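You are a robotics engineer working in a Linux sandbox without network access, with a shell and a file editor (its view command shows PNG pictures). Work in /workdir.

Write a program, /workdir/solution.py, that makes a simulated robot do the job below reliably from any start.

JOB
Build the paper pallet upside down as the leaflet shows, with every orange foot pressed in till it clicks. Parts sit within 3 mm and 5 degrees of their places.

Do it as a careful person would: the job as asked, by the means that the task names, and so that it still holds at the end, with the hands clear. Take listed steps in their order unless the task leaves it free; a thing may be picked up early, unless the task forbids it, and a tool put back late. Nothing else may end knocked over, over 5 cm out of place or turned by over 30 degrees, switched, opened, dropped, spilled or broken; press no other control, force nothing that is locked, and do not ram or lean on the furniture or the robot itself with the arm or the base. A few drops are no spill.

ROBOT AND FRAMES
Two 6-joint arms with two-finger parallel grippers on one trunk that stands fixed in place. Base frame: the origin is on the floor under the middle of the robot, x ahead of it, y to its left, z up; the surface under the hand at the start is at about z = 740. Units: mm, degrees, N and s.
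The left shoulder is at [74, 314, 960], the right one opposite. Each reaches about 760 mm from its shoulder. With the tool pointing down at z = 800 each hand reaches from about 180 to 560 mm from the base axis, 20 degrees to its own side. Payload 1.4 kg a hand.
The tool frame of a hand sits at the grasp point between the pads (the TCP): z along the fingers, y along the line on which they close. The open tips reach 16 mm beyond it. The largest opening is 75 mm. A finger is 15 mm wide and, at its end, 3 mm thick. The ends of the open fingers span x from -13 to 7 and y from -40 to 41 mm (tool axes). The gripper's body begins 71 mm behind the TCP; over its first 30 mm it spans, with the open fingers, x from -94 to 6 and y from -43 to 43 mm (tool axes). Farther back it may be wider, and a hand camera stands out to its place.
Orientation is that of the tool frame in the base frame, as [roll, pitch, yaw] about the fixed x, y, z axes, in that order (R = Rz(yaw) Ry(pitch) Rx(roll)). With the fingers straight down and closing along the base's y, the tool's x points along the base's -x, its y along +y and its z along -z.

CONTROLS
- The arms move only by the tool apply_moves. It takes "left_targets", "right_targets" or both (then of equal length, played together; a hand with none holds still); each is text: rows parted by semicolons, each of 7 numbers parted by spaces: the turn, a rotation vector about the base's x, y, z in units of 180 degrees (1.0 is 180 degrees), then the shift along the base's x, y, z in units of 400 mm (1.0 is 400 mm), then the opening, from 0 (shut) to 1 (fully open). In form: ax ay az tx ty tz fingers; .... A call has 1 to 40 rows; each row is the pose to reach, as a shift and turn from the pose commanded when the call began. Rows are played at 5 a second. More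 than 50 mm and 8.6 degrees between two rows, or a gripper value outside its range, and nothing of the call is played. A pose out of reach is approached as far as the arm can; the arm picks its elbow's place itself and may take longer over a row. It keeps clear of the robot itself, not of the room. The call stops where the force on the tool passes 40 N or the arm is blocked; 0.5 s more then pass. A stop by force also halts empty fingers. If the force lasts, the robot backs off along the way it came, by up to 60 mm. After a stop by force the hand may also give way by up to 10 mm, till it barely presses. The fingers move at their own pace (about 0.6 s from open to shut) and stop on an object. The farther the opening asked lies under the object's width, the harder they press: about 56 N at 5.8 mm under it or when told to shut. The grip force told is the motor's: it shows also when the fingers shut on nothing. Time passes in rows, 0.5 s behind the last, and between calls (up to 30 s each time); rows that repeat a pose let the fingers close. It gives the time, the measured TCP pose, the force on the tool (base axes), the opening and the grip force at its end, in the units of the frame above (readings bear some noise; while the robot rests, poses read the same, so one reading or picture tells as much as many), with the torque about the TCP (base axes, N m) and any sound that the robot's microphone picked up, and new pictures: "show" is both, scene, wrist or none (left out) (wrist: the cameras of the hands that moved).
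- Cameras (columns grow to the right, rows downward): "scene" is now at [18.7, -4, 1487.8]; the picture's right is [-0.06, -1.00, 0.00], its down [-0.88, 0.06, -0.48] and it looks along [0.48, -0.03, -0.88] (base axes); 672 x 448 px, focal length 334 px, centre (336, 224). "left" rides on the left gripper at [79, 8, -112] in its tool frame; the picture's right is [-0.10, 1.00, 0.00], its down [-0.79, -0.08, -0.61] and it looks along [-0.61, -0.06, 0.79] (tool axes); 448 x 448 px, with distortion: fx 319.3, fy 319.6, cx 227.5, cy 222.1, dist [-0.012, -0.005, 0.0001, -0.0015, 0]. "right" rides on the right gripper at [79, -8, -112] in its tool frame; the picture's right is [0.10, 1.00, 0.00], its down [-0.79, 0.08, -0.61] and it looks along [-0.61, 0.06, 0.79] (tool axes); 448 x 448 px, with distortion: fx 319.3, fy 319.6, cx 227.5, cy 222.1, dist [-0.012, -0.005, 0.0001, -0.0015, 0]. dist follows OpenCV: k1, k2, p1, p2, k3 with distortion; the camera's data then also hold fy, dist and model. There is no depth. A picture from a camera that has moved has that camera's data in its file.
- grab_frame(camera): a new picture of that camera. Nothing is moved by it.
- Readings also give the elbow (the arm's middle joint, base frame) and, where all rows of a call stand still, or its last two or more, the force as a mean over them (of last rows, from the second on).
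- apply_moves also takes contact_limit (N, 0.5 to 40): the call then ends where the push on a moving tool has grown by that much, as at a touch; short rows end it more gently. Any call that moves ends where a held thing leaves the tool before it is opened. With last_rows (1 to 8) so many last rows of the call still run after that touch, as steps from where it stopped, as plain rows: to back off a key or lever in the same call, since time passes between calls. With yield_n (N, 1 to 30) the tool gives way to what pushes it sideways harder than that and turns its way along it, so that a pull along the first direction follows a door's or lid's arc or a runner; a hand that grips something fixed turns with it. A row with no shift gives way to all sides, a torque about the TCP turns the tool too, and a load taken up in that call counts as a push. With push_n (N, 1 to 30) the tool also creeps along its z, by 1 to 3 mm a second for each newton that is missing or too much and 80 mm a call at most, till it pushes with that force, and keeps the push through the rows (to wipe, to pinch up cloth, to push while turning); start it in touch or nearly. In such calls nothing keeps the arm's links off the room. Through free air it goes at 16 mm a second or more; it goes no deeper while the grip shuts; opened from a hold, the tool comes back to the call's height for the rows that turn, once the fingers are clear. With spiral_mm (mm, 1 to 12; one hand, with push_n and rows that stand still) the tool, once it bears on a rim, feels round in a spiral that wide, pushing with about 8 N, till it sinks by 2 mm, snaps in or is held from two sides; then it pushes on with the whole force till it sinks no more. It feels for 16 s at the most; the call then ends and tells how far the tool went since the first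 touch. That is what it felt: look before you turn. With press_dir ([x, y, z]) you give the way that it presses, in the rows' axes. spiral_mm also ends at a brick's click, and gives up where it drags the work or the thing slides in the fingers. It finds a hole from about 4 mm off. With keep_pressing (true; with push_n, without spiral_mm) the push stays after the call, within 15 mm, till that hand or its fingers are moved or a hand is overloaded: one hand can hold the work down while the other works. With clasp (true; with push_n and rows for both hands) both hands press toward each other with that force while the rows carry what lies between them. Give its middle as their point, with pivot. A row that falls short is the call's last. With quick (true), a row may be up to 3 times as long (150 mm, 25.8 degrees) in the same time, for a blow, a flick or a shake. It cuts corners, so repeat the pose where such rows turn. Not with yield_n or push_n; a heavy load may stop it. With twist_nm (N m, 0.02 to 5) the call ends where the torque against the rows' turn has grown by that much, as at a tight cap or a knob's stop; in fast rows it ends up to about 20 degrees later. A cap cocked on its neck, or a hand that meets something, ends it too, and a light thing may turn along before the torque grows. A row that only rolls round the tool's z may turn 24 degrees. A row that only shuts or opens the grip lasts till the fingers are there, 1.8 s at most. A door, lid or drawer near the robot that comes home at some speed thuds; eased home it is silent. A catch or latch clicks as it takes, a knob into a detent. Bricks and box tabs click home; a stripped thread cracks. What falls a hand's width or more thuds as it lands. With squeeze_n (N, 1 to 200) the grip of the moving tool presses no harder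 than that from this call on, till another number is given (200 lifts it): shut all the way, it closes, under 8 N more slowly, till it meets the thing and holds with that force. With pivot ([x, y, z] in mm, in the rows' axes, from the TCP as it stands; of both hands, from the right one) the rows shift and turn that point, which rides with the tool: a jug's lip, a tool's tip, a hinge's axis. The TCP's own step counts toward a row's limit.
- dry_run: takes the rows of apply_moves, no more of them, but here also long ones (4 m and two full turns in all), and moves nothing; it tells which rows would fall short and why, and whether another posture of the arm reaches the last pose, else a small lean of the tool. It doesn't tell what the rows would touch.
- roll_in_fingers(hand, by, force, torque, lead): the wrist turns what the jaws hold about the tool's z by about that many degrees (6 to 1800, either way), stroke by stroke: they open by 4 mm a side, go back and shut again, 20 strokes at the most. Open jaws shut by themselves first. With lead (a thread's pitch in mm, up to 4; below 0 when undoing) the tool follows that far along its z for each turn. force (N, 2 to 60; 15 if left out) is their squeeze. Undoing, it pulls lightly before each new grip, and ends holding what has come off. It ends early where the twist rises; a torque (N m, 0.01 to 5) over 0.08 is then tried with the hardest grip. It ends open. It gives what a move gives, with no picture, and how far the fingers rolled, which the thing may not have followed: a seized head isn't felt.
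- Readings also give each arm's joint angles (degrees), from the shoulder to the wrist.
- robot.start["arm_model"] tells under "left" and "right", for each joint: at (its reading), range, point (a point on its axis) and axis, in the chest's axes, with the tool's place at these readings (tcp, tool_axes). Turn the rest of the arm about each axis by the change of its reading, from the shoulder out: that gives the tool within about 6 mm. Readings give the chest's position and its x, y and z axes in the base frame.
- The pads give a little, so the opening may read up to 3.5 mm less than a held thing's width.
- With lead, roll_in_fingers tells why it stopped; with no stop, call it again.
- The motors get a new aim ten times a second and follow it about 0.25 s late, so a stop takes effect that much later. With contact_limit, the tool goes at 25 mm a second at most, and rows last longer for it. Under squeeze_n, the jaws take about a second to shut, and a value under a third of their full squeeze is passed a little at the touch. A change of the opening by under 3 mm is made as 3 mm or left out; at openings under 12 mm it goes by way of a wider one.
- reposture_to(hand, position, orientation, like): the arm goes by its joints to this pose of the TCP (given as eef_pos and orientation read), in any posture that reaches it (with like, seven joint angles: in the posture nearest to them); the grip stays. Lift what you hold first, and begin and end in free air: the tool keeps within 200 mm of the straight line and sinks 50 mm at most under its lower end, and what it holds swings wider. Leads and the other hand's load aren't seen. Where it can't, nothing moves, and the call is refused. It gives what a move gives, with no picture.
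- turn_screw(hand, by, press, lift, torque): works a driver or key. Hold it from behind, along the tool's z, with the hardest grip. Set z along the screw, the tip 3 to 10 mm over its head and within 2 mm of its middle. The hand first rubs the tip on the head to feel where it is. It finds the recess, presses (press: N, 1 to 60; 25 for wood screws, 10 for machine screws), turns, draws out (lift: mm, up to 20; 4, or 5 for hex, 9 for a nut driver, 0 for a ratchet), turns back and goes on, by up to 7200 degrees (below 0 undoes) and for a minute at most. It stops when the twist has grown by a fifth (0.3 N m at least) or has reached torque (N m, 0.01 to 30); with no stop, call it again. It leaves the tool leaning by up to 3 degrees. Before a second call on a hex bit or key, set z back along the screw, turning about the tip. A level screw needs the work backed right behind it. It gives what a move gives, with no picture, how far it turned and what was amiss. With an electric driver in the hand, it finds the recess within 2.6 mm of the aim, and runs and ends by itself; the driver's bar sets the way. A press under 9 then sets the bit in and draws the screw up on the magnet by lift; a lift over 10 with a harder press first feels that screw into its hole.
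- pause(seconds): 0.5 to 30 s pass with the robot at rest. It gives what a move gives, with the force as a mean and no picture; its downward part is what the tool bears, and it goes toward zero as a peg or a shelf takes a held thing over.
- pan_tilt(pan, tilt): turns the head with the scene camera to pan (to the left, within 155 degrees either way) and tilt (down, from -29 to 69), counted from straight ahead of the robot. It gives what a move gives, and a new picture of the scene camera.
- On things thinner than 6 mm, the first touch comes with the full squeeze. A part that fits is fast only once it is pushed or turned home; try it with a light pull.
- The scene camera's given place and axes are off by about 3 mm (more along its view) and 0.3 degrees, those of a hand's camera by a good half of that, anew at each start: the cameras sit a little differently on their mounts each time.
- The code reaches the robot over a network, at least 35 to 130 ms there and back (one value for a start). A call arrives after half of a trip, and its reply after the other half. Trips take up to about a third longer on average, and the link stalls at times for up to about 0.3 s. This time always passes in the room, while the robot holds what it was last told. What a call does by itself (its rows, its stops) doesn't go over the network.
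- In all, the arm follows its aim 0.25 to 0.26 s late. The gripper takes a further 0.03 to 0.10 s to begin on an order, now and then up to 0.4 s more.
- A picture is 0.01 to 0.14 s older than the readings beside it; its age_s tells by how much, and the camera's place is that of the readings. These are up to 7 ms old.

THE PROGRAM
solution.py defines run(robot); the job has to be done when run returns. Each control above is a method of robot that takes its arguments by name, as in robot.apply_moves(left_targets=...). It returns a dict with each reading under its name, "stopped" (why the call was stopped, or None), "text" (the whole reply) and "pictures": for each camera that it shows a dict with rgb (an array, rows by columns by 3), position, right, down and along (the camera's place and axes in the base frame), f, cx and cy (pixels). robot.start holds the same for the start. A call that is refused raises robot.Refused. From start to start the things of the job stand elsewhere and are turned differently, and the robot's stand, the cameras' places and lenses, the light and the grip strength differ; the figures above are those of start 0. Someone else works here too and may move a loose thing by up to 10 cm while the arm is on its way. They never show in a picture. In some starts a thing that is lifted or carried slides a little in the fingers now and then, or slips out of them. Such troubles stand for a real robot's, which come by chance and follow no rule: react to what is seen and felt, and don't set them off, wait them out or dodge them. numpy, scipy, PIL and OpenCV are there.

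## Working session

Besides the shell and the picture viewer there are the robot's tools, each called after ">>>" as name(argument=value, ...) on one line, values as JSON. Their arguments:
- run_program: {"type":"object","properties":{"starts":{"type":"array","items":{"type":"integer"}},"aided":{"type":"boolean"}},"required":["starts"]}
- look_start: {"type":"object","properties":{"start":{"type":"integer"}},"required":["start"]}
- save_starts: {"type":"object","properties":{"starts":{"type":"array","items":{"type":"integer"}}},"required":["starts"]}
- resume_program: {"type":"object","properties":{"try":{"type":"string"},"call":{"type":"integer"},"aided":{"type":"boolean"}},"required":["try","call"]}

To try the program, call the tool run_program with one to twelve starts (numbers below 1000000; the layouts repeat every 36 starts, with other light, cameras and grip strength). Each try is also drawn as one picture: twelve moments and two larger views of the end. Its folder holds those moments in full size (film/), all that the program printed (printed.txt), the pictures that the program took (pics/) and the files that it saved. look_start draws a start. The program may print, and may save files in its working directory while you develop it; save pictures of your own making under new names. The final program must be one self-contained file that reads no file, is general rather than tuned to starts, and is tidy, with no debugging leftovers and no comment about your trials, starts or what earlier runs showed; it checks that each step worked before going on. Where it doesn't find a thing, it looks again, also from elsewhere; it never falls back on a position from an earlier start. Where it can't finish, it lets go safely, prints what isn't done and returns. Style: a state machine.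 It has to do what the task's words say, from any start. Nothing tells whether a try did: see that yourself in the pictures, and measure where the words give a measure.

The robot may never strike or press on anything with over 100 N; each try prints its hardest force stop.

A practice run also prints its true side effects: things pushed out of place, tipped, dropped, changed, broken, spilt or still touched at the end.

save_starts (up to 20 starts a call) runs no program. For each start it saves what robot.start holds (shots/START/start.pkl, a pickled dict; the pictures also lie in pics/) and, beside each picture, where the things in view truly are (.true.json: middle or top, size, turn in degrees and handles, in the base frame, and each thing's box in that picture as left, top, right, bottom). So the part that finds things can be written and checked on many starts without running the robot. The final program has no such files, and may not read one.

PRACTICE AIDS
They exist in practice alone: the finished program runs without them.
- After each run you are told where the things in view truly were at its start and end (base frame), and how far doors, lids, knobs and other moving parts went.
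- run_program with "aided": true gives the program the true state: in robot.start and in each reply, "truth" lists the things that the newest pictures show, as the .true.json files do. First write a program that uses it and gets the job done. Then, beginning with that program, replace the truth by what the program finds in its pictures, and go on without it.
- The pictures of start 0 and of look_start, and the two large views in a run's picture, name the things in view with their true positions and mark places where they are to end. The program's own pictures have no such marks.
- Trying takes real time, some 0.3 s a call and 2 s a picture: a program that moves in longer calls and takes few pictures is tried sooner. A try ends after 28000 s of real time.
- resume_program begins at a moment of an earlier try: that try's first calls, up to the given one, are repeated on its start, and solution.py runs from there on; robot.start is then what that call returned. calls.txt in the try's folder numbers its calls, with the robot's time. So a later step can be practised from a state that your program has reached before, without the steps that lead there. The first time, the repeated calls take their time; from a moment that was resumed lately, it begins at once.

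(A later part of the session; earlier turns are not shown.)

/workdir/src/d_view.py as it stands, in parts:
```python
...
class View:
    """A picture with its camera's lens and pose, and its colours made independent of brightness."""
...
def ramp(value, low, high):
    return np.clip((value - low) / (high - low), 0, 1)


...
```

```bash
cd /workdir && cat src/e_plan.py src/f_survey.py
```

```text
# ---------------------------------------------------------------- planning

DOWN = np.diag([-1.0, 1, -1])
PAD = np.array([-3.0, 0, 1])
ROBOT_BODY = [Part("robot", pose((0, 0, 585)), [(np.array([166.0, 440, 300]), 0.0, False)]),
              Part("robot", pose((0, 0, 1200)), [(np.array([60.0, 60, 400]), 0.0, True)])] + [
              Part("robot", pose(arm_base(side)), [(np.array([55.0, 55, 90]), 0.0, True)]) for side in SIDES]


def finger_rows(width):
    """Slices through a finger, from its tip back: z, least and greatest x, inner and outer y."""
    z = np.array([14.0, 4, -8, -21, -35, -49, -63])
    back = np.interp(z, [-58, -48, -35, -20, 0, 16], [-94, -72, -53, -36, -16, -6])
    return np.c_[z, back, np.full(7, 6.0), np.full(7, width / 2), width / 2 + 4 + 0.3 * (14 - z)]


def hand_balls(side, width):
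    """Balls that fill the hand at an opening: x, y, z and radius in the tool's frame."""
    balls = [(x, y, -84, 18) for x in (-80, -56, -32, -8) for y in (-28, 0, 28)]
    balls += [(-44, 0, -125, 38), (-44, 0, -190, 68), (25, 0, -128, 12), (55, 0, -128, 12), (87, 8 * SIDES[side], -123, 20)]
    for z, back, front, inner, outer in finger_rows(width):
        radius = (outer - inner) / 2
        for x in np.linspace(back + radius, front - radius, 2 if z > 0 else 4):
            balls += [(x, sense * (inner + radius), z, radius) for sense in (-1, 1)]
    return np.array(balls)


def part_balls(part):
    if part.kind == "runner":
        return np.array([(x, y, 0, 11) for x in np.linspace(-142, 142, 15) for y in (-20, 0, 20)])
    return np.array([(0, 0, z, 26) for z in ((-24, 0, 28) if part.kind == "foot" else (-16, 16))])


def clearance(tools, balls, obstacles):
    """For each tool pose, the least gap between its balls and the table or the obstacles."""
    points = np.einsum("nij,mj->nmi", tools[:, :3, :3], balls[:, :3]) + tools[:, None, :3, 3]
    low, high = points.min(axis=(0, 1)) - 100, points.max(axis=(0, 1)) + 100
    gaps = points[..., 2] - TABLE
    for obstacle in obstacles:
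        if obstacle.distance(np.clip(obstacle.place, low, high)) < 30 or obstacle.kind in ("robot", "leaflet"):
            gaps = np.minimum(gaps, obstacle.distance(points))
    return (gaps - balls[:, 3]).min(axis=1)


class Grasp:
    """A way to hold a part: how far along it, how the hand leans against it, and the width held."""

    def __init__(self, along, lean, width, cost=0.0, height=0.0):
        self.along, self.lean, self.width, self.cost, self.height = along, lean, width, cost, height

    @property
    def opening(self):
        return min(self.width + 16, 72)

    def tools(self, kind, at, side):
        """The tool poses that hold a part of this pose in this way."""
        grip = pose((0, 0, 0), rot_y(self.lean) @ DOWN) @ pose(-PAD)
        if kind == "runner":
            grip = pose((self.along, 0, 0), rot_y(self.lean) @ DOWN)
            grip[2, 3] = 16 * math.cos(math.radians(self.lean)) + 6 * abs(math.sin(math.radians(self.lean))) - 4.5
            return at @ SPINS[[0, len(SPINS) // 2]] @ grip
        axis = at[:3, 2]
        first = UP if abs(axis[2]) < 0.8 else at[:3, 3] - arm_base(side)
        across = unit(np.cross(axis, first))
        frame = pose(at[:3, 3] + axis * self.along, np.c_[np.cross(across, axis), across, axis])
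        return frame @ SPINS @ grip @ pose((0, 0, -self.height))


def hole_in_sight(along, lean):
    """Whether the hand's camera sees one of the holes of a runner that is held in this way."""
    holes = (np.array([[-HOLE_OUT, 0, 0], [HOLE_OUT, 0, 0]]) - [along, 0, 0]) @ rot_y(lean) @ DOWN
    angles = np.degrees(np.arctan2(79 - holes[:, 0], 115 + holes[:, 2]))
    return bool(np.any((angles > 7) & (angles < 51)))


SPINS = np.array([pose(turn=rot_z(angle)) for angle in range(0, 360, 12)])
GRASPS = {
    "core": [Grasp(16, lean, 44, 0.004 * abs(lean)) for lean in range(-64, 65, 8)],
    "foot": [Grasp(35, lean, 48, 0.008 * abs(lean)) for lean in range(-108, 109, 6)]
            + [Grasp(-22, sense * lean, 34, 1.0) for lean in range(84, 139, 9) for sense in (-1, 1)],
    "runner": [Grasp(along, lean, 58, 0.01 * abs(along)) for along in range(-75, 76, 15) for lean in range(-45, 28, 9)
               if hole_in_sight(along, lean)],
}


def backed_off(tools, share=1.0):
    """Where the hand waits and looks before it goes in to these poses."""
    out = np.array(tools)
    out[..., :3, 3] += share * (35 * UP - 55 * out[..., :3, 2])
    return out


def raised(tools, by):
    out = np.array(tools)
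    out[..., 2, 3] += by
    return out


def reach_costs(arm, tools, width, obstacles, lift=70.0):
    """How awkward it is to go to each pose, back off from it and lift from it; infinite if it can't be done."""
    ways = np.array([tools, backed_off(tools, 0.4), backed_off(tools), raised(tools, lift)])
    rooms = joint_room(arm.calibration.joints(ways))
    room = np.minimum(rooms[0], rooms[1:].min(axis=0) + 2)
    costs = np.full(len(tools), np.inf)
    open_ = np.flatnonzero((room > 3) & (tools[:, 2, 2] < 0.15))
    if len(open_):
        balls = hand_balls(arm.side, width)
        gap = clearance(ways[:3, open_].reshape(-1, 4, 4), balls, obstacles).reshape(3, -1).min(axis=0)
        lean = np.arccos(-tools[open_, 2, 2].clip(-1, 1))
        costs[open_] = (np.where(gap > 0.5, 2 * np.exp(-gap.clip(0) / 4), np.inf) + 2 * np.exp(-room[open_] / 8)
                        + 0.6 * lean ** 2 + 0.5 * np.abs(tools[open_, 2, 1]))
    return costs


class Stand:
    """A pose in which a part rests, with each arm's best tool pose for each grasp there."""

    def __init__(self, kind, at, obstacles, cost=0.0):
        self.kind, self.at, self.obstacles, self.cost = kind, at, obstacles, cost
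        self.options = {}

    def reach(self, arm):
        if arm.side not in self.options:
            grasps = GRASPS[self.kind]
            tools = np.array([grasp.tools(self.kind, self.at, arm.side) for grasp in grasps])
            costs = np.empty(tools.shape[:2])
            for opening in {grasp.opening for grasp in grasps}:
                these = [grasp.opening == opening for grasp in grasps]
                costs[these] = reach_costs(arm, tools[these].reshape(-1, 4, 4), opening, self.obstacles).reshape(-1, tools.shape[1])
            self.options[arm.side] = costs.min(axis=1), tools[np.arange(len(grasps)), costs.argmin(axis=1)]
        return self.options[arm.side]


class Transfer:
    """One arm taking a part from one stand to another."""

    def __init__(self, arms, source, target):
        self.source, self.target, self.cost = source, target, np.inf
        grasps = GRASPS[source.kind]
        for arm in arms:
            take_costs, takes = source.reach(arm)
            if np.isinf(take_costs).all():
                continue
            put_costs, puts = target.reach(arm)
            costs = take_costs + put_costs + [grasp.cost for grasp in grasps] + target.cost
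            best = int(costs.argmin())
            if costs[best] < self.cost:
                self.cost, self.arm, self.grasp, self.take, self.put = costs[best], arm, grasps[best], takes[best], puts[best]


# ------------------------------------------------------------------ survey

COUNTS = {"deck": 1, "runner": 3, "core": 6, "foot": 6}
FOOT_LYING_TILT, FOOT_LYING_HEIGHT = 84.1, 21.0


def resting_poses(kind, place):
    """The ways in which a part can rest on a level surface at this place, each with how unusual it is."""
    def poses(height, tilt, headings, odd=0.0):
        return [(pose(place + height * UP, rot_z(h) @ rot_y(tilt)), odd) for h in headings]

    if kind == "core":
        return poses(CORE_HALF, 0, [0]) + poses(CORE_RADIUS, 90, range(0, 180, 15), 0.12)
    if kind == "foot":
        return (poses(FOOT_LYING_HEIGHT, FOOT_LYING_TILT, range(0, 360, 12))
                + poses(FOOT_HALF, 0, [0]) + poses(FOOT_HALF, 180, [0], 0.05))
    return poses(SOLIDS[kind][0][0][2], 0, range(0, 180, 3))


def level_grid(middle, half, pitch):
    steps = np.arange(-round(half / pitch), round(half / pitch) + 1) * pitch
    x, y = np.meshgrid(steps, steps)
    return middle + np.dstack([x, y, 0 * x])


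class Survey:
    """Finds the parts in one picture: outlines are matched with the colours, then fitted to the edges."""

    def __init__(self, view):
        self.view = view
        self.card = ramp(view.warmth, 0.02, 0.26)
        self.orange = ramp(view.redness, 0.44, 0.58)
        self.table = self._table()

    def _table(self):
        """The pixels within the outline of the blue table top."""
        view = self.view
        near = np.zeros_like(view.free)
        paint(near, view.pixels(np.array([(x, y, TABLE) for x in (140, 1150) for y in (-950, 950)])), 1)
        blue = cv2.morphologyEx((view.warmth < -0.1).astype(np.uint8) & near, cv2.MORPH_OPEN, np.ones((3, 3)))
        outlines = cv2.findContours(blue, cv2.RETR_EXTERNAL, cv2.CHAIN_APPROX_SIMPLE)[0]
        table = np.zeros_like(view.free)
        if outlines:
            paint(table, max(outlines, key=cv2.contourArea)[:, 0], 1)
        return table & view.free

    def leaflet(self):
        """The leaflet, from the line along which its white margin meets the table."""
        view = self.view
        paper = (view.warmth > -0.03) & (view.warmth < 0.3) & (view.light > np.median(view.light[self.table > 0]) + 0.3)
        paper = cv2.morphologyEx(paper.astype(np.uint8) & self.table, cv2.MORPH_OPEN, np.ones((2, 2)))
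        outlines = cv2.findContours(paper, cv2.RETR_EXTERNAL, cv2.CHAIN_APPROX_SIMPLE)[0]
        if not outlines:
            return None
        hull = max((cv2.convexHull(outline) for outline in outlines), key=cv2.contourArea)
        corners = view.on_level(cv2.approxPolyDP(hull, 2.5, True)[:, 0], TABLE)
        sides = [(a, b) for a, b in zip(corners, np.roll(corners, 1, axis=0)) if abs(a[1] - b[1]) > 200]
        if not sides:
            return None
        a, b = min(sides, key=lambda side: side[0][0] + side[1][0])
        back = unit(np.cross(b - a, UP)) * np.sign(b[1] - a[1])
        half = np.array([45, np.linalg.norm(b - a) / 2 + 12, 145])
        return Part("leaflet", pose((a + b) / 2 + 40 * back + half[2] * UP, rot_z(heading(back))), [(half, 0.0, False)])

    def evidence(self, kind, known):
        """Per pixel: 1 where it looks like an unknown part of this kind, -1 where it can't be one."""
        view, looks = self.view, self.orange if kind == "foot" else self.card * (1 - self.orange)
        evidence = (2 * looks - 1 + (self.orange if kind != "foot" else 0)) * self.table
        for part in sorted(known, key=lambda part: part.kind != "deck"):
            covered = np.zeros_like(view.free)
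            for hull in part.hulls():
                paint(covered, view.pixels(hull), 1)
            covered = cv2.dilate(covered, np.ones((3, 3))) > 0
            if part.kind == "deck" and kind != "foot":
                evidence[covered] = self._against_deck(kind, part, covered)[covered]
            elif part.kind == kind or kind != "foot" or part.kind == "leaflet":
                evidence[covered] = -0.15
            elif part.kind == "core":
                evidence[covered] = np.maximum(evidence[covered], -0.3)
        return evidence.astype(np.float32)

    def _against_deck(self, kind, deck, covered):
        view = self.view
        duller = ramp(np.median(view.redness[covered]) - view.redness, 0.02, 0.09)
        lighter = view.light - np.median(view.light[covered])
        looks = duller * (ramp(lighter, 0.0, 0.2) if kind == "runner" else ramp(-lighter, 0.05, 0.3))
        evidence = 1.8 * looks - 0.8
        marks = np.zeros_like(view.free)
        for x in COLUMNS:
            for y in (-HOLE_OUT, HOLE_OUT):
                paint(marks, view.pixels(carry(deck.at, circle(np.array([x, y, DECK_HALF[2]]), 27, 12, 0)[:, :3])), 1)
        top = np.zeros_like(view.free)
        paint(top, view.pixels(deck.hulls()[0][1::2]), 1)
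        return np.where((marks > 0) | (cv2.erode(top, np.ones((3, 3))) == 0), -0.1, evidence)

    def match(self, kind, evidence, place, reach):
        """The resting part near this place whose outline covers the evidence best, and how well."""
        view, solids = self.view, SOLIDS[kind]
        size = np.linalg.norm(solids[0][0]) + 45
        pitch, level = size / 45, place + solids[0][0].min() * UP
        patch = view.sample(evidence, view.pixels(level_grid(level, size + reach, pitch)))
        best = (-np.inf, None)
        for at, odd in resting_poses(kind, place):
            shape = np.zeros((91, 91), np.float32)
            for hull in Part(kind, at).hulls():
                cast = view.eye + (hull - view.eye) * ((level[2] - view.eye[2]) / (hull[:, 2:] - view.eye[2]))
                paint(shape, (cast - level)[:, :2] / pitch + 45, 1)
            scores = cv2.matchTemplate(patch, shape, cv2.TM_CCORR)
            _, top, _, spot = cv2.minMaxLoc(scores)
            area = top * pitch ** 2 * (1 - odd)
            if area > best[0]:
                shift = (np.array(spot) - (len(scores) - 1) / 2) * pitch
                best = (area, Part(kind, shifted(at, np.r_[shift, 0])), top / shape.sum())
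        return best[1:]

    def find(self, kind, known):
        """The likeliest part of this kind besides the known things, or None."""
        view, evidence = self.view, self.evidence(kind, known)
        thickness = cv2.distanceTransform((cv2.GaussianBlur(evidence, (0, 0), 1.2) > 0.1).astype(np.uint8), cv2.DIST_L2, 3)
        for _ in range(6):
            _, thickest, _, seed = cv2.minMaxLoc(thickness)
            if thickest < 1.5:
                return None
            place = view.on_level([seed], TABLE + 22)[0] - 22 * UP
            for deck in known:
                if deck.kind == "deck" and deck.distance(view.on_level([seed], TABLE + 42)[0] - 30 * UP) < 0:
                    place = view.on_level([seed], TABLE + 42)[0] - 22 * UP
            part, cover = self.match(kind, evidence, place, 0.8 * np.linalg.norm(SOLIDS[kind][0][0]) + 15)
            fit = Fit(view, [part], [Freedom.level([part], 4, 4)], known).refine((3, 2, 2))
            self.last = cover, fit.share(part)
            if cover > 0.35 and fit.share(part) > 0.4:
                return part
            cv2.circle(thickness, seed, int(thickest) + 5, 0, -1)
        return None
```

```bash
cd /workdir && cat dev/lib.py dev/x0.py dev/x1.py dev/s1.py dev/sheet.py; cat dev/e6.py
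```

```text
import glob,pickle,sys,json
for f in sorted(glob.glob('/workdir/src/*.py')): exec(compile(open(f).read(),f,'exec'))
np.set_printoptions(precision=2,suppress=True,linewidth=160)

import pickle,time
np.set_printoptions(precision=2,suppress=True,linewidth=160)
DOWN=np.diag([-1.,1,-1]); PARK=np.array([-75,0,95,85,90,-30.])
GRIP=np.array([(0,448),(0,322),(85,240),(132,178),(152,178),(160,205),(157,360),(222,358),(230,320),(314,315),(300,195),(304,162),(320,162),(360,205),(448,265),(448,448)])
LOG=open('log.txt','w')
def say(*a): print(*a,file=LOG,flush=True)
class Link:
    def __init__(s,robot):
        s.robot=robot; s.reply=robot.start; s.arms={}; s.n=0; s.pics=[]; s.log=[]
        for h in SIDES: s.arms[h]=Arm(s,h)
        s.base=set(robot.start)
    def call(s,name,**kw):
        r=getattr(s.robot,name)(**kw); s.n+=1
        s.log.append((name,kw,{k:v for k,v in r.items() if k!='pictures'}))
        ex={k:v for k,v in r.items() if k not in s.base and 'allow' not in k}
        ex={k:v for k,v in ex.items() if 'mean force' not in k and k!='taken'}
        if r['stopped'] or ex: say('   call',s.n,name,{k:v for k,v in kw.items() if 'targets' not in k},r['stopped'],ex)
        if 'left_eef_pos' in r:
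            s.reply=r
            for a in s.arms.values(): a.refresh()
        return r
    def shot(s,cam,tag):
        r=s.call('grab_frame',camera=cam); a=s.arms.get(cam)
        s.pics.append(dict(tag=tag,cam=cam,pic=r['pictures'][cam],truth=r.get('truth'),n=s.n,tool=a and a.tool,read=a and a.read_pose(),width=a and a.width))
        s.truth=r.get('truth'); return r['pictures'][cam]
    def save(s): pickle.dump((s.pics,s.log),open('pics.pkl','wb'))
def wrist(link,a,tag):
    v=View(link.shot(a.side,tag)); mount=inverse(a.read_pose())@v.camera; v.camera=a.tool@mount
    g=GRIP.copy()
    if a.side=='right': g[:,0]=455-g[:,0]; g[g[:,0]<10,0]=0
    cv2.fillPoly(v.free,[g.astype(np.int32)],0)
    return v,mount
def look(link,a,parts,free,tag,screens=()):
    v,mount=wrist(link,a,tag); cam=Freedom(None,a.tool[:3,3],np.linalg.cholesky(a.calibration.doubt(a.q,a.way)).T); T0=a.tool
    f=Fit(v,parts,[cam]+free,screens).search().refine()
    say('look',tag,f.shown,f.matched,twist_between(T0,v.camera@inverse(mount)))
    if f.share(parts[0])>.5: a.calibration.learn(a.q,a.way,v.camera@inverse(mount),f.covariance(cam))
    return f
def from_truth(T):
    out=[]
    for t in T:
        k=t['name'][7:]
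        if k=='deck': out.append(Part(k,pose(t['centre'],rot_z(t['yaw']))))
        if k=='runner': out.append(Part(k,pose(t['centre'],rot_z(t['yaw']+90))))
        if k in('core','foot'): out.append(Part(k,pose(t['centre'],rot_z(t['yaw'])@rot_x(-t['tilt']))))
    return out
def begin(robot,hands=SIDES):
    link=Link(robot)
    for a in link.arms.values(): a.aim_known=True; a.swing_to(PARK)
    link.call('pan_tilt',pan=0,tilt=58); link.shot('scene','start'); W=from_truth(link.truth); deck=[p for p in W if p.kind=='deck'][0]
    for h in hands:
        a=link.arms[h]; s=SIDES[h]
        for d,yaw,pit in(((-100,s*80,220),-20*s,0),((-50,s*150,190),-70*s,10),((-40,s*60,150),10*s,0)):
            a.swing_to(a.calibration.joints(pose(deck.place+d,rot_z(yaw)@rot_y(pit)@DOWN))); look(link,a,[deck],[],'cal')
        if len(hands)>1: a.swing_to(PARK)
    return link,W,deck
def near(W,kind,xy): return min([p for p in W if p.kind==kind],key=lambda p:np.linalg.norm(p.place[:2]-xy))
def tell(link,tag,kind,xy,cam='left'):
    link.shot(cam,tag); T=[t for t in link.truth if t['name']=='pallet '+kind]
    t=min(T,key=lambda t:np.linalg.norm(np.array(t['centre'][:2])-xy[:2])) if T else None
    a=link.arms[cam]; say(tag,t and (t['centre'],t['yaw'],t['tilt']),'tool',a.tool[:3,3],'w',a.width,'F',a.force,link.reply[cam+'_grasp_force'],'t',link.reply['time'])
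def hand_mask(v,a):
    T=a.tool
    for s in (-1,1):
        pts=[(x,s*y,z) for z,b,f,i,o in finger_rows(a.width) for x in (b,f+1) for y in (i-1,o+1)]+[(x,s*(a.width/2+y),18) for x in(-7,7) for y in (-1,4)]
        cv2.fillConvexPoly(v.free,cv2.convexHull(v.pixels(carry(T,pts)).round().astype(np.int32)),0)
    pts=[(x,y,z) for x in (-96,8) for y in(-62,62) for z in(-62,-90)]
    cv2.fillConvexPoly(v.free,cv2.convexHull(v.pixels(carry(T,pts)).round().astype(np.int32)),0)
def wrist(link,a,tag):
    v=View(link.shot(a.side,tag)); mount=inverse(a.read_pose())@v.camera; v.camera=a.tool@mount
    hand_mask(v,a); return v,mount
def see(link,a,W,free,tag,search=True):
    v,mount=wrist(link,a,tag); T0=a.tool
    cam=Freedom(None,T0[:3,3],np.linalg.cholesky(a.calibration.doubt(a.q,a.way)).T)
    parts=[p for p in W if p is not a.held]
    moving=[p for p in parts if p.kind!='deck' and np.linalg.norm(p.place-T0[:3,3])<260]
    f=Fit(v,[p for p in parts if p.kind=='deck']+moving,[cam]+[Freedom.level([p],3 if p in free else 1,4 if p.kind=='foot' else 1) for p in moving],[a.held] if a.held else [])
    if a.held: a.held.at=T0@a.hold
    f.refine((10,6,4,3,2,2))
    a.calibration.learn(a.q,a.way,v.camera@inverse(mount),f.covariance(cam))
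    say('see',tag,f.shown,f.matched,twist_between(T0,a.tool))
    if a.held:
        T=a.tool; v.camera=T@mount; a.held.at=H0=T@a.hold; R=T[:3,:3]
        tw=[np.r_[R[:,i]*s,0,0,0] for i,s in enumerate((2,1.5,2))]+[np.r_[0,0,0,R[:,i]*s] for i,s in enumerate((.7,2,.7))]
        g=Fit(v,[a.held],[Freedom([a.held],T[:3,3],tw)]).refine((10,6,4,3,2,2)); a.hold=inverse(T)@a.held.at
        say('   held',g.shown,g.matched,g.amounts*[2,1.5,2,.7,2,.7],np.sqrt(np.diag(g.doubt))*[2,1.5,2,.7,2,.7])
def travel(a,goal,W):
    obst=[p for p in W if p is not a.held]+ROBOT_BODY; balls=hand_balls(a.side,a.width)
    if a.held:
        b=part_balls(a.held); balls=np.vstack([balls,np.c_[carry(a.hold,b[:,:3]),b[:,3]]])
    for up in range(0,240,30):
        ends=[shifted(T,UP*max(0,min(a.tool[2,3],goal[2,3])+up-T[2,3])) for T in (a.tool,goal)]
        qa,qb=[a.calibration.joints(T) for T in ends]
        if np.isnan(qa+qb).any(): continue
        g=clearance(np.array([a.calibration.tool(qa+(qb-qa)*k) for k in np.linspace(0,1,25)]),balls,obst)
        if g.min()>min(15,g[0]-1,g[-1]-1) and g.min()>3 and g[3:-3].min()>12: break
    else: say('NO WAY')
    path=a.line(ends[0],30)+[qb]+a.line(goal,20,ends[1])
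    d=a.follow(path,3)
    if d: a.learn_lag(*d)
def lag(link,a,tag):
    r=link.reply; link.stiff.append((a.side,a.aim.copy(),a.q.copy(),a.force,np.array(r[a.side+'_wrist_torque'])))
    say(tag,'tool',a.tool[:3,3],'F',a.force,'lag',a.aim-a.q)
def transfer(link,W,part,goal,arms,off=(0,0,0),hover=25,sink=2):
    obst=[p for p in W if p is not part]+ROBOT_BODY
    t=Transfer(arms,Stand(part.kind,part.at,obst),Stand(part.kind,goal,obst)); say('plan',part.kind,t.cost)
    a=t.arm; say(a.side,t.grasp.along,t.grasp.lean,a.calibration.joints(t.take),a.calibration.joints(t.put))
    a.opening=t.grasp.opening/75; travel(a,backed_off(t.take),W)
    rel=inverse(part.at)@t.take; see(link,a,W,[part],'pick')
    a.glide(backed_off(part.at@rel,.35)); see(link,a,W,[part],'pick2'); G=part.at@rel
    a.glide(G,8); a.settle(G,within=1.2); a.grip(0,6,squeeze_n=25); tell(link,'gripped',part.kind,part.place,a.side)
    a.held=part; a.hold=inverse(a.tool)@part.at
    a.glide(raised(a.tool,70)); see(link,a,W,[],'lifted')
    travel(a,raised(t.put,hover+35),W); see(link,a,W,[],'high')
    def aim():
        at=t.put@a.hold
        if part.kind=='runner': at=goal if goal[:3,0]@at[:3,0]>0 else goal@pose(turn=rot_z(180))
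        else: at=pose(goal[:3,3],swing(at[:3,2],goal[:3,2])@at[:3,:3])
        return shifted(at@inverse(a.hold),off)
    a.glide(raised(aim(),hover)); see(link,a,W,[],'hover')
    point=carry(a.hold,(0,0,{'core':-30,'foot':-41,'runner':0}[part.kind]))
    a.settle(raised(aim(),hover-5),point,.7); say('miss',twist_between(a.tool@a.hold,aim()@a.hold)); tell(link,'hover',part.kind,goal[:3,3],a.side)
    a.follow(a.line(raised(aim(),-sink),3),2); lag(link,a,'down'); say('miss',twist_between(a.tool@a.hold,aim()@a.hold)); tell(link,'down',part.kind,goal[:3,3],a.side)
    a.grip(t.grasp.opening,4); a.held=None; part.at=aim()@a.hold; tell(link,'released',part.kind,goal[:3,3],a.side)
    a.glide(backed_off(a.tool)); see(link,a,W,[part],'placed'); say('seen at',part.place,'goal',goal[:3,3]); tell(link,'left',part.kind,goal[:3,3],a.side)
    return a
def park(a,W):
    travel(a,a.calibration.tool(PARK),W)
def fix_feet(link,W):
    v=View(link.pics[0]['pic'])
    for p in W:
        if p.kind=='foot' and abs(p.axis[2])<.5:
            c=[]
            for h in range(0,360,15):
                q=p.moved(pose(p.place,rot_z(h)@rot_y(84.3))); f=Fit(v,[q],[Freedom.level([q],4,8)]).refine((3,2,2)); c.append((f.count(q),h,q.at))
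            p.at=pose(p.place,max(c)[2][:3,:3])
exec(open('/workdir/dev/lib.py').read()); import time
D=pickle.load(open('data/scenes.pkl','rb')); out={}; ims=[]
def draw(im,v,parts,sc):
    for p in parts:
        for h in p.hulls(): cv2.polylines(im,[cv2.convexHull(((v.pixels(h)+.5)*sc*8).astype(np.int32))],True,(0,255,0),1,cv2.LINE_AA,3)
show=[int(a) for a in sys.argv[1:]]
for s in show or range(36):
    t0=time.time(); v=View(D[s]['pic']); S=Survey(v); lf=S.leaflet(); W=[lf] if lf else []; note=[]
    for k in ('deck','foot','runner','core'):
        for i in range(COUNTS[k]+(k!='deck')):
            p=S.find(k,W)
            if p is None:
                if i<COUNTS[k]: note.append('MISS '+k)
                break
            if i==COUNTS[k]: note.append('extra %s %s %s'%(k,p.place.round(),np.array(S.last))); break
            if min(S.last)<.62: note.append('%s%s'%(k,np.array(S.last)))
            W.append(p)
    E=[]
    for t in D[s]['truth']:
        k=t['name'][7:]; c=[p for p in W if p.kind==k]
        if c: E.append(min((p.place-t['centre'] for p in c),key=np.linalg.norm))
    E=np.array(E); m=np.median(E,0)
    print(s,'%.1fs'%(time.time()-t0),lf and (lf.place[:2].round(),round(heading(lf.at[:3,0])),round(lf.solids[0][0][1])),m,'max %.1f'%np.linalg.norm(E-m,axis=1).max(),*note)
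    out[s]=[(p.kind,p.at,p.solids) for p in W]
    if show:
        im=cv2.resize(D[s]['pic']['rgb'][:,:,::-1],None,fx=2,fy=2,interpolation=cv2.INTER_CUBIC); draw(im,v,W,2); ims.append(im[100:700,150:1050])
if show:
    if len(ims)%2: ims.append(ims[0]*0)
    cv2.imwrite('dev/a.png',np.vstack([np.hstack(ims[i:i+2]) for i in range(0,len(ims),2)]))
else: pickle.dump(out,open('data/worlds.pkl','wb'))
import sys,pickle,cv2,numpy as np
P,_=pickle.load(open(sys.argv[1]+'/pics.pkl','rb'))
idx=[]
for t in sys.argv[2].split(','):
    a=t.split('-'); idx+=list(range(int(a[0]),int(a[-1])+1))
sc=float(sys.argv[3]) if len(sys.argv)>3 else .75
ims=[]
for i in idx:
    if i>=len(P): continue
    p=P[i]; im=p['pic']['rgb'][:,:,::-1]
    if p['cam']=='scene': im=cv2.resize(im[20:320,170:470],(448,448))
    im=(255*(im/255)**.75).astype(np.uint8)
    im=cv2.resize(im,None,fx=sc,fy=sc,interpolation=cv2.INTER_AREA if sc<1 else cv2.INTER_CUBIC).copy(); cv2.putText(im,f"{i} {p['tag']}",(4,im.shape[0]-8),0,.55,(0,255,255),1); ims.append(im)
n=min(len(ims),int(1800/ims[0].shape[1]))
while len(ims)%n: ims.append(ims[0]*0)
cv2.imwrite('/workdir/dev/a.png',np.vstack([np.hstack(ims[i:i+n]) for i in range(0,len(ims),n)]))
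def run(robot):
    link,W,deck=begin(robot); L,R=link.arms['left'],link.arms['right']; link.stiff=[]
    try:
        fix_feet(link,W)
        hole=lambda c,s,z: deck.at@pose((c,s*110,z))
        transfer(link,W,near(W,'core',(332,405)),hole(0,-1,30),[L])
        transfer(link,W,near(W,'core',(446,451)),hole(0,1,30),[L],off=(0,3,0))
        park(L,W)
        transfer(link,W,near(W,'runner',(413,-300)),deck.at@pose((0,0,60),rot_z(90)),[R],hover=28,sink=4)
        park(R,W)
        link.shot('scene','runner'); say([t for t in link.truth if abs(t['centre'][1]+41)<30])
        for xy,s in (((411,313),-1),((369,208),1)):
            foot=near(W,'foot',xy)
            transfer(link,W,foot,hole(0,s,68+41-40),[L],hover=55,sink=0)
            T=[t for t in link.truth if t['name']=='pallet foot']; t=min(T,key=lambda t:np.linalg.norm(np.array(t['centre'][:2])-foot.place[:2]))
            foot.at=pose(np.r_[hole(0,s,0)[:2,3],t['centre'][2]]); top=foot.place+[0,0,41]
            Rr=rot_z(heading(top-arm_base('left')))@rot_y(0 if s<0 else -22)@DOWN; P=pose(top,Rr)@pose((0,0,-16))
            L.opening=0; travel(L,raised(P,40),W); see(link,L,W,[],'press'); L.glide(raised(P,8)); L.settle(raised(P,4)); lag(link,L,'above')
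            q0=L.q.copy(); J=np.array([twist_between(forward('left',q0),forward('left',q0+np.eye(6)[i]*.01))[:3]/.01 for i in range(6)])
            L.follow(L.line(raised(P,-4),3),2); lag(link,L,'touch'); base=L.aim.copy()
            for F in (3,6,9,12,15,18,22,26,30):
                tau=(J*57.3/1000)@np.array([0,0,-F]); dq=np.degrees(tau/np.array([80,80,80,40,40,40]))
                L.play([base+dq]*3); lag(link,L,'F%d'%F); tell(link,'F%d'%F,'foot',foot.place)
                if np.linalg.norm(L.force)>33 or not L.aim_known: break
            L.play([base]*2); L.glide(raised(P,60)); tell(link,'pressed','foot',foot.place)
        park(L,W); link.shot('scene','end'); say([t for t in link.truth if abs(t['centre'][1]+41)<30])
    finally: link.save(); pickle.dump(link.stiff,open('stiff.pkl','wb'))
```

View /workdir/start0/pics/000_scene.png

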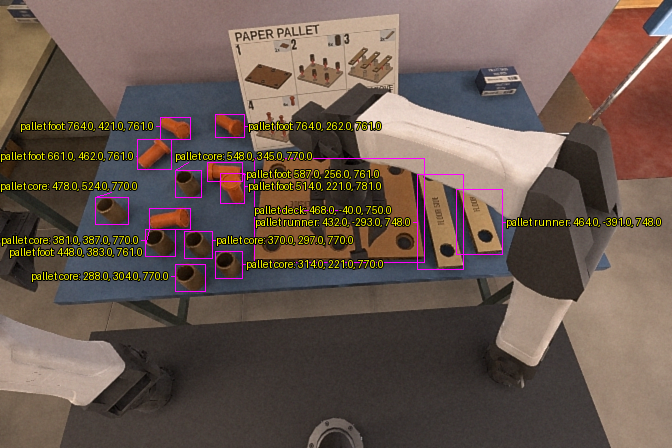

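```bash
cd /workdir && python dev/s1.py 0 3 5 7 32 29; ls runs | tail -50 | tr '\n' ' '; cat shots/0/pics/*scene*.true.json | head -c 1500
```

```text
0 1.3s (array([742., -44.]), 6, 204) [ 7.94 -1.51  0.  ] max 79.8 foot[0.58 1.  ] foot[0.56 1.  ] foot[0.55 1.  ] foot[0.55 0.95] MISS foot
3 1.4s (array([713., 100.]), -10, 220) [-1.14 -5.24  0.  ] max 162.0 foot[0.84 0.46] foot[0.51 0.85] foot[0.53 1.  ] foot[0.46 0.7 ] MISS foot core[0.56 0.76] core[0.59 0.74] core[0.53 0.84] core[0.54 0.75] core[0.52 0.85] core[0.54 0.74]
5 1.4s (array([700.,  91.]), 1, 219) [5.49 3.43 0.  ] max 107.8 foot[0.52 1.  ] foot[0.51 1.  ] foot[0.41 1.  ] foot[0.44 0.96] foot[0.55 0.99] MISS foot core[0.58 0.78]
7 1.4s (array([756., -80.]), 11, 214) [1.11 0.1  0.  ] max 47.8 foot[0.39 1.  ] foot[0.39 1.  ] foot[0.42 1.  ] foot[0.41 1.  ] foot[0.76 0.54] MISS foot core[0.58 0.79] core[0.6  0.74] core[0.55 0.72] core[0.58 0.73] core[0.57 0.74] core[0.61 0.75]
32 1.2s None [  39.23 -159.23    0.  ] max 156.0 deck[0.56 0.46] MISS foot MISS runner MISS core
29 1.6s (array([683., -82.]), 0, 225) [1.64 5.65 0.  ] max 106.6 foot[0.5 1. ] foot[0.59 0.94] foot[0.55 1.  ] foot[0.55 1.  ] foot[0.54 1.  ] MISS runner core[1.   0.42]
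002_start1 004_start6 005_start13 005_start6 005_start9 006_start6 007_start6 008_start6 009_start36 009_start37 009_start38 009_start39 009_start40 009_start41 009_start42 009_start43 009_start44 009_start45 009_start46 009_start47 010_start48 010_start49 010_start50 010_start51 010_start52 010_start53 010_start54 010_start55 010_start56 010_start57 010_start58 010_start59 011_start60 011_start61 011_start62 011_start63 011_start64 011_start65 011_start66 011_start67 011_start68 011_start69 011_start70 011_start71 012_start6 013_start6 {"time_s": 0.0, "things": [{"name": "pallet deck", "centre": [468.0, -40.0, 750.0], "size": [400.0, 300.0, 20.0], "yaw": -93.0, "tilt": 0, "foot_top_z": [740.0, 760.0], "box": [254, 158, 424, 262]}, {"name": "pallet core", "centre": [314.0, 221.0, 770.0], "size": [44.0, 44.0, 60.0], "yaw": 81.0, "tilt": 0, "foot_top_z": [740.0, 800.0], "box": [215, 251, 242, 278]}, {"name": "pallet core", "centre": [288.0, 304.0, 770.0], "size": [44.0, 44.0, 60.0], "yaw": 159.0, "tilt": 0, "foot_top_z": [740.0, 800.0], "box": [175, 264, 205, 291]}, {"name": "pallet core", "centre": [381.0, 387.0, 770.0], "size": [44.0, 44.0, 60.0], "yaw": 161.0, "tilt": 0, "foot_top_z": [740.0, 800.0], "box": [145, 229, 175, 256]}, {"name": "pallet core", "centre": [370.0, 297.0, 770.0], "size": [44.0, 44.0, 60.0], "yaw": -54.0, "tilt": 0, "foot_top_z": [740.0, 800.0], "box": [184, 231, 212, 258]}, {"name": "pallet core", "centre": [478.0, 524.0, 770.0], "size": [44.0, 44.0, 60.0], "yaw": -45.0, "tilt": 0, "foot_top_z": [740.0, 800.0], "box": [95, 197, 128, 224]}, {"name": "pallet core", "centre": [548.0, 345.0, 770.0], "size": [44.0, 44.0, 60.0], "yaw": -180.0, "tilt": 0, "foot_top_z": [740.0, 800.0], "box": [175, 170, 201, 197]}, {"name": "pallet runner", "centre": [432.0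, -293.0, 748.0], "size": [58.0, 300.0, 16.0], "yaw": -90.0, "tilt": 0, "foot_top_z": [740.0, 756.0], "box": [417, 174, 463, 269]}, {"name": "pallet runner", "centre": [464.0, -391.0, 748.0], "size": [58.0, 300.0, 16.0], "yaw": -89.0, "tilt
```

View /workdir/dev/a.png

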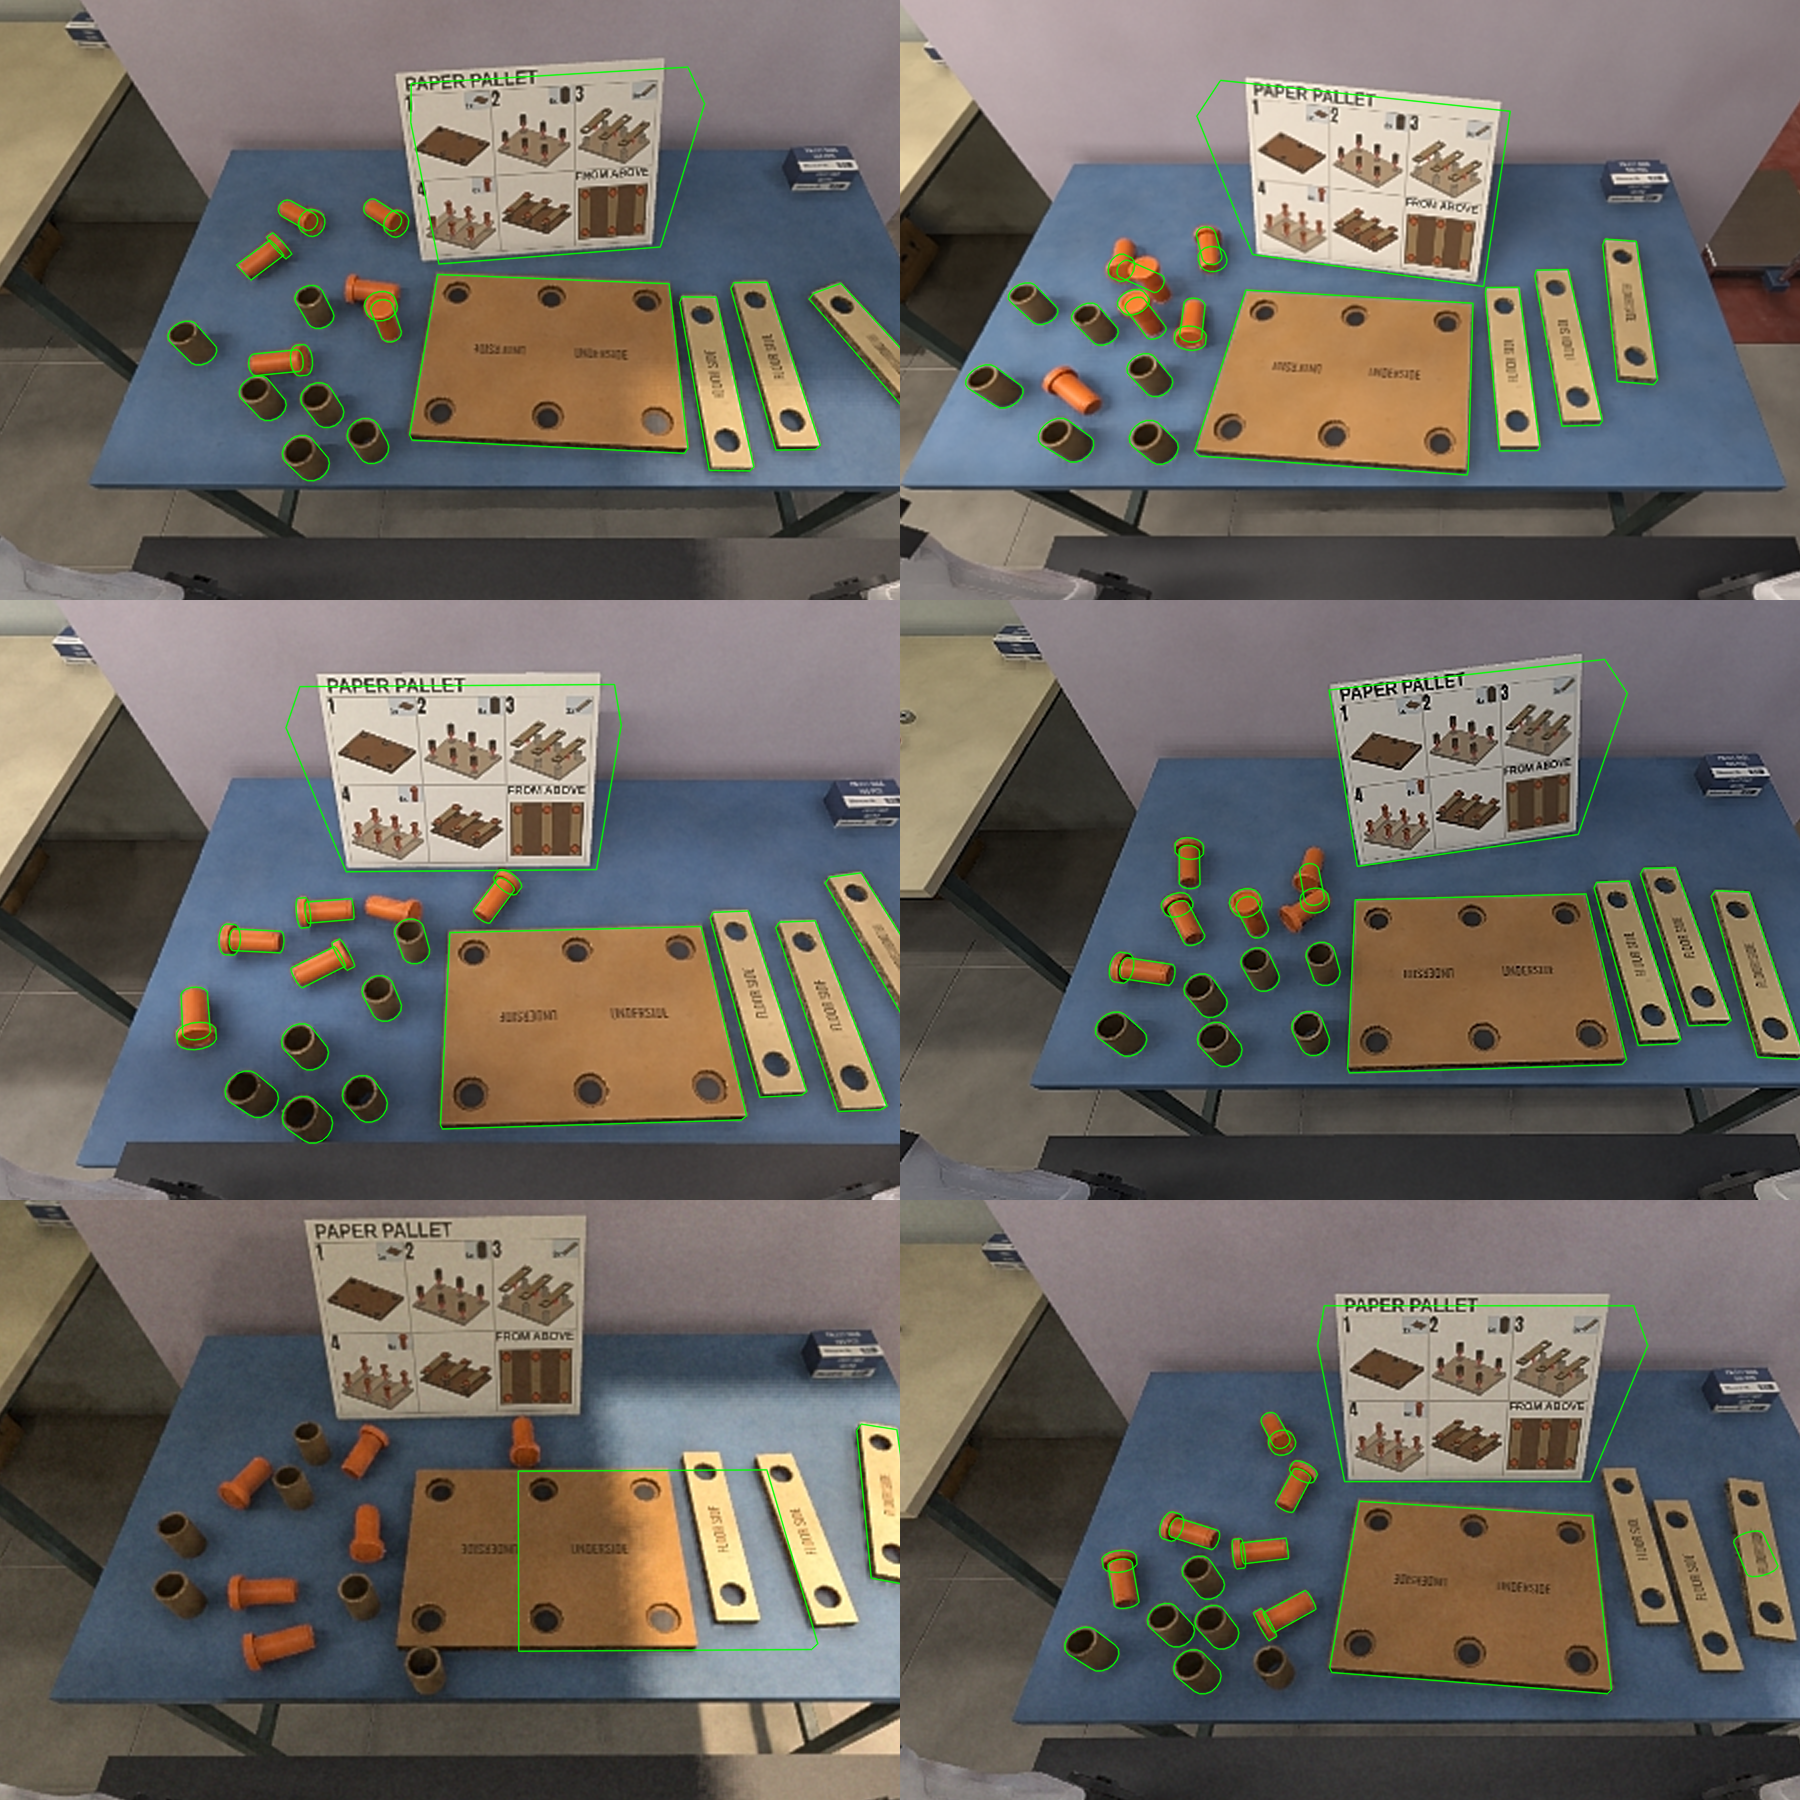

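```bash
cd /workdir && cat > dev/t1.py <<'E'
exec(open('/workdir/dev/lib.py').read())
D=pickle.load(open('data/scenes.pkl','rb'))
print({(t['name'],t['tilt']) for s in range(36) for t in D[s]['truth']})
print([t for t in D[5]['truth'] if 'pallet' not in t['name'] or 'leaf' in t['name']])
v=View(D[32]['pic'])
for (x,y) in ((420,200),(450,190),(430,330),(500,330),(470,260),(400,260),(250,260),(470,380),(330,380),(460,255)):
    print((x,y),v.rgb[y,x],v.warmth[y,x].round(2),v.redness[y,x].round(2))
ims=[]
for s in (32,20,0,33,12,26):
    v=View(D[s]['pic']); ims.append(np.hstack([D[s]['pic']['rgb'][:,:,::-1],np.dstack([ramp(-v.warmth,0,.15),ramp(-v.redness,-.03,.05),0*v.light]).__mul__(255).astype(np.uint8)])[40:400])
cv2.imwrite('dev/a.png',cv2.resize(np.vstack([np.hstack(ims[i:i+2]) for i in (0,2,4)]),None,fx=.7,fy=.7,interpolation=cv2.INTER_AREA))
E
python dev/t1.py; grep -h -o '"name": "[a-z ]*"' shots/*/pics/*.true.json | sort | uniq -c; cat runs/012_start6/printed.txt | head -20; ls runs/012_start6
```

```text
{('pallet foot', 0), ('pallet deck', 0), ('pallet runner', 0), ('pallet foot', 84), ('pallet core', 0)}
[]
(420, 200) [96.56 77.93 50.48] 0.6 0.2
(450, 190) [129.92 140.97 151.1 ] -0.14 -0.08
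(430, 330) [91.12 81.39 70.59] 0.24 0.11
(500, 330) [156.9  138.34 116.87] 0.28 0.12
(470, 260) [157.75 169.86 178.13] -0.12 -0.07
(400, 260) [141.2  105.96  73.29] 0.62 0.27
(250, 260) [50.98 61.04 72.25] -0.32 -0.16
(470, 380) [40.12 38.92 36.36] 0.08 0.03
(330, 380) [48.81 48.14 43.71] 0.1 0.01
(460, 255) [154.56 167.76 176.82] -0.13 -0.08
    639 "name": "pallet core"
    108 "name": "pallet deck"
    633 "name": "pallet foot"
    276 "name": "pallet runner"
Traceback (most recent call last):
  File "solution.py", line 1018, in run
    L.opening=0; travel(L,raised(P,40),W); see(link,L,W,[],'press'); L.glide(raised(P,8)); L.settle(raised(P,4)); lag(link,L,'above')
                 ~~~~~~^^^^^^^^^^^^^^^^^^
  File "solution.py", line 962, in travel
    path=a.line(ends[0],30)+[qb]+a.line(goal,20,ends[1])
         ~~~~~~~~~~~~~~~~~~~~~~~^~~~~~~~~~~~~~~~~~~~~~~~
TypeError: can only concatenate list (not "NoneType") to list
calls.txt
film
film.png
log.txt
pics
pics.pkl
printed.txt
solution.py
stiff.pkl
```

View /workdir/dev/a.png

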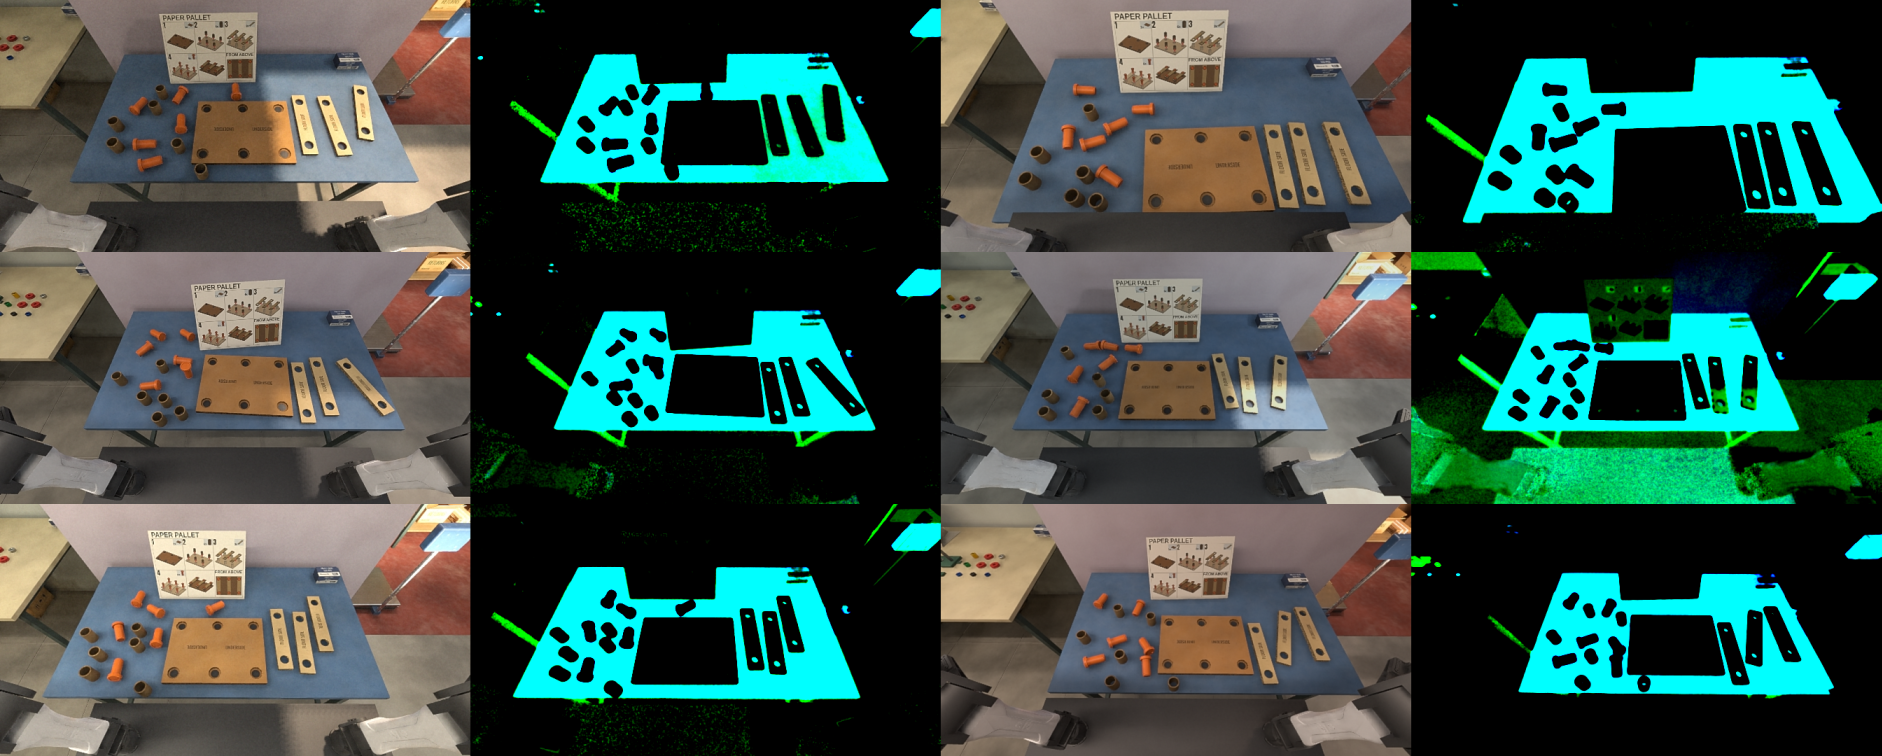

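```bash
cd /workdir && cat > dev/t2.py <<'E'
exec(open('/workdir/dev/lib.py').read())
R=[]
for s in range(36):
    st=pickle.load(open(f'shots/{s}/start.pkl','rb')); row=[]
    for cam in ('scene','left','right'):
        v=View(st['pictures'][cam]); m=(v.warmth<-.12)&(v.redness<-.03)&(v.light>3.3)
        c=(v.warmth>.45)&(v.redness<.5)&(v.light>3.8); o=(v.redness>.55)
        f=lambda m:(np.median(v.warmth[m]),np.median(v.redness[m]),np.median(v.rgb[m][:,1])) if m.sum()>1500 else (np.nan,)*3
        row.append(f(m)+f(c)+f(o))
    R.append(row)
R=np.array(R)
for i,cam in enumerate(('scene','left','right')):
    print(cam); print(np.nanpercentile(R[:,i],[0,10,50,90,100],axis=0))
E
python dev/t2.py 2>&1 | grep -v Warn; grep -o 'leaflet[^;]*' -r runs/012_start6/*.txt | head -3
```

```text
scene
[[ -0.48  -0.23  58.72   0.6    0.23  73.96   0.71   0.57  42.6 ]
 [ -0.43  -0.21  72.84   0.62   0.29  84.01   0.73   0.58  54.85]
 [ -0.33  -0.17  84.39   0.7    0.32  98.87   0.79   0.6   70.31]
 [ -0.28  -0.14 106.92   0.76   0.34 116.89   0.92   0.61  87.43]
 [ -0.22  -0.1  117.67   0.78   0.35 137.63   1.15   0.66 100.8 ]]
left
[[ -0.53  -0.28  54.93   0.53   0.19  48.13   1.26   0.58  52.6 ]
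 [ -0.43  -0.21  73.05   0.65   0.23  70.9    1.33   0.65  67.16]
 [ -0.35  -0.18  85.5    0.76   0.31  93.9    1.44   0.68  84.72]
 [ -0.26  -0.12 111.68   0.84   0.36 115.8    1.55   0.74 104.43]
 [ -0.18  -0.06 129.28   0.92   0.39 135.31   1.65   0.77 118.43]]
right
[[ -0.5   -0.24  60.46   0.57   0.2   80.94   1.12   0.61  46.89]
 [ -0.44  -0.23  77.25   0.65   0.25  88.48   1.27   0.63  63.26]
 [ -0.35  -0.18  90.11   0.76   0.31 107.02   1.4    0.68  73.58]
 [ -0.26  -0.12 116.43   0.86   0.37 127.15   1.55   0.74  88.69]
 [ -0.16  -0.1  120.81   0.89   0.38 154.66   1.57   0.76  94.74]]
```

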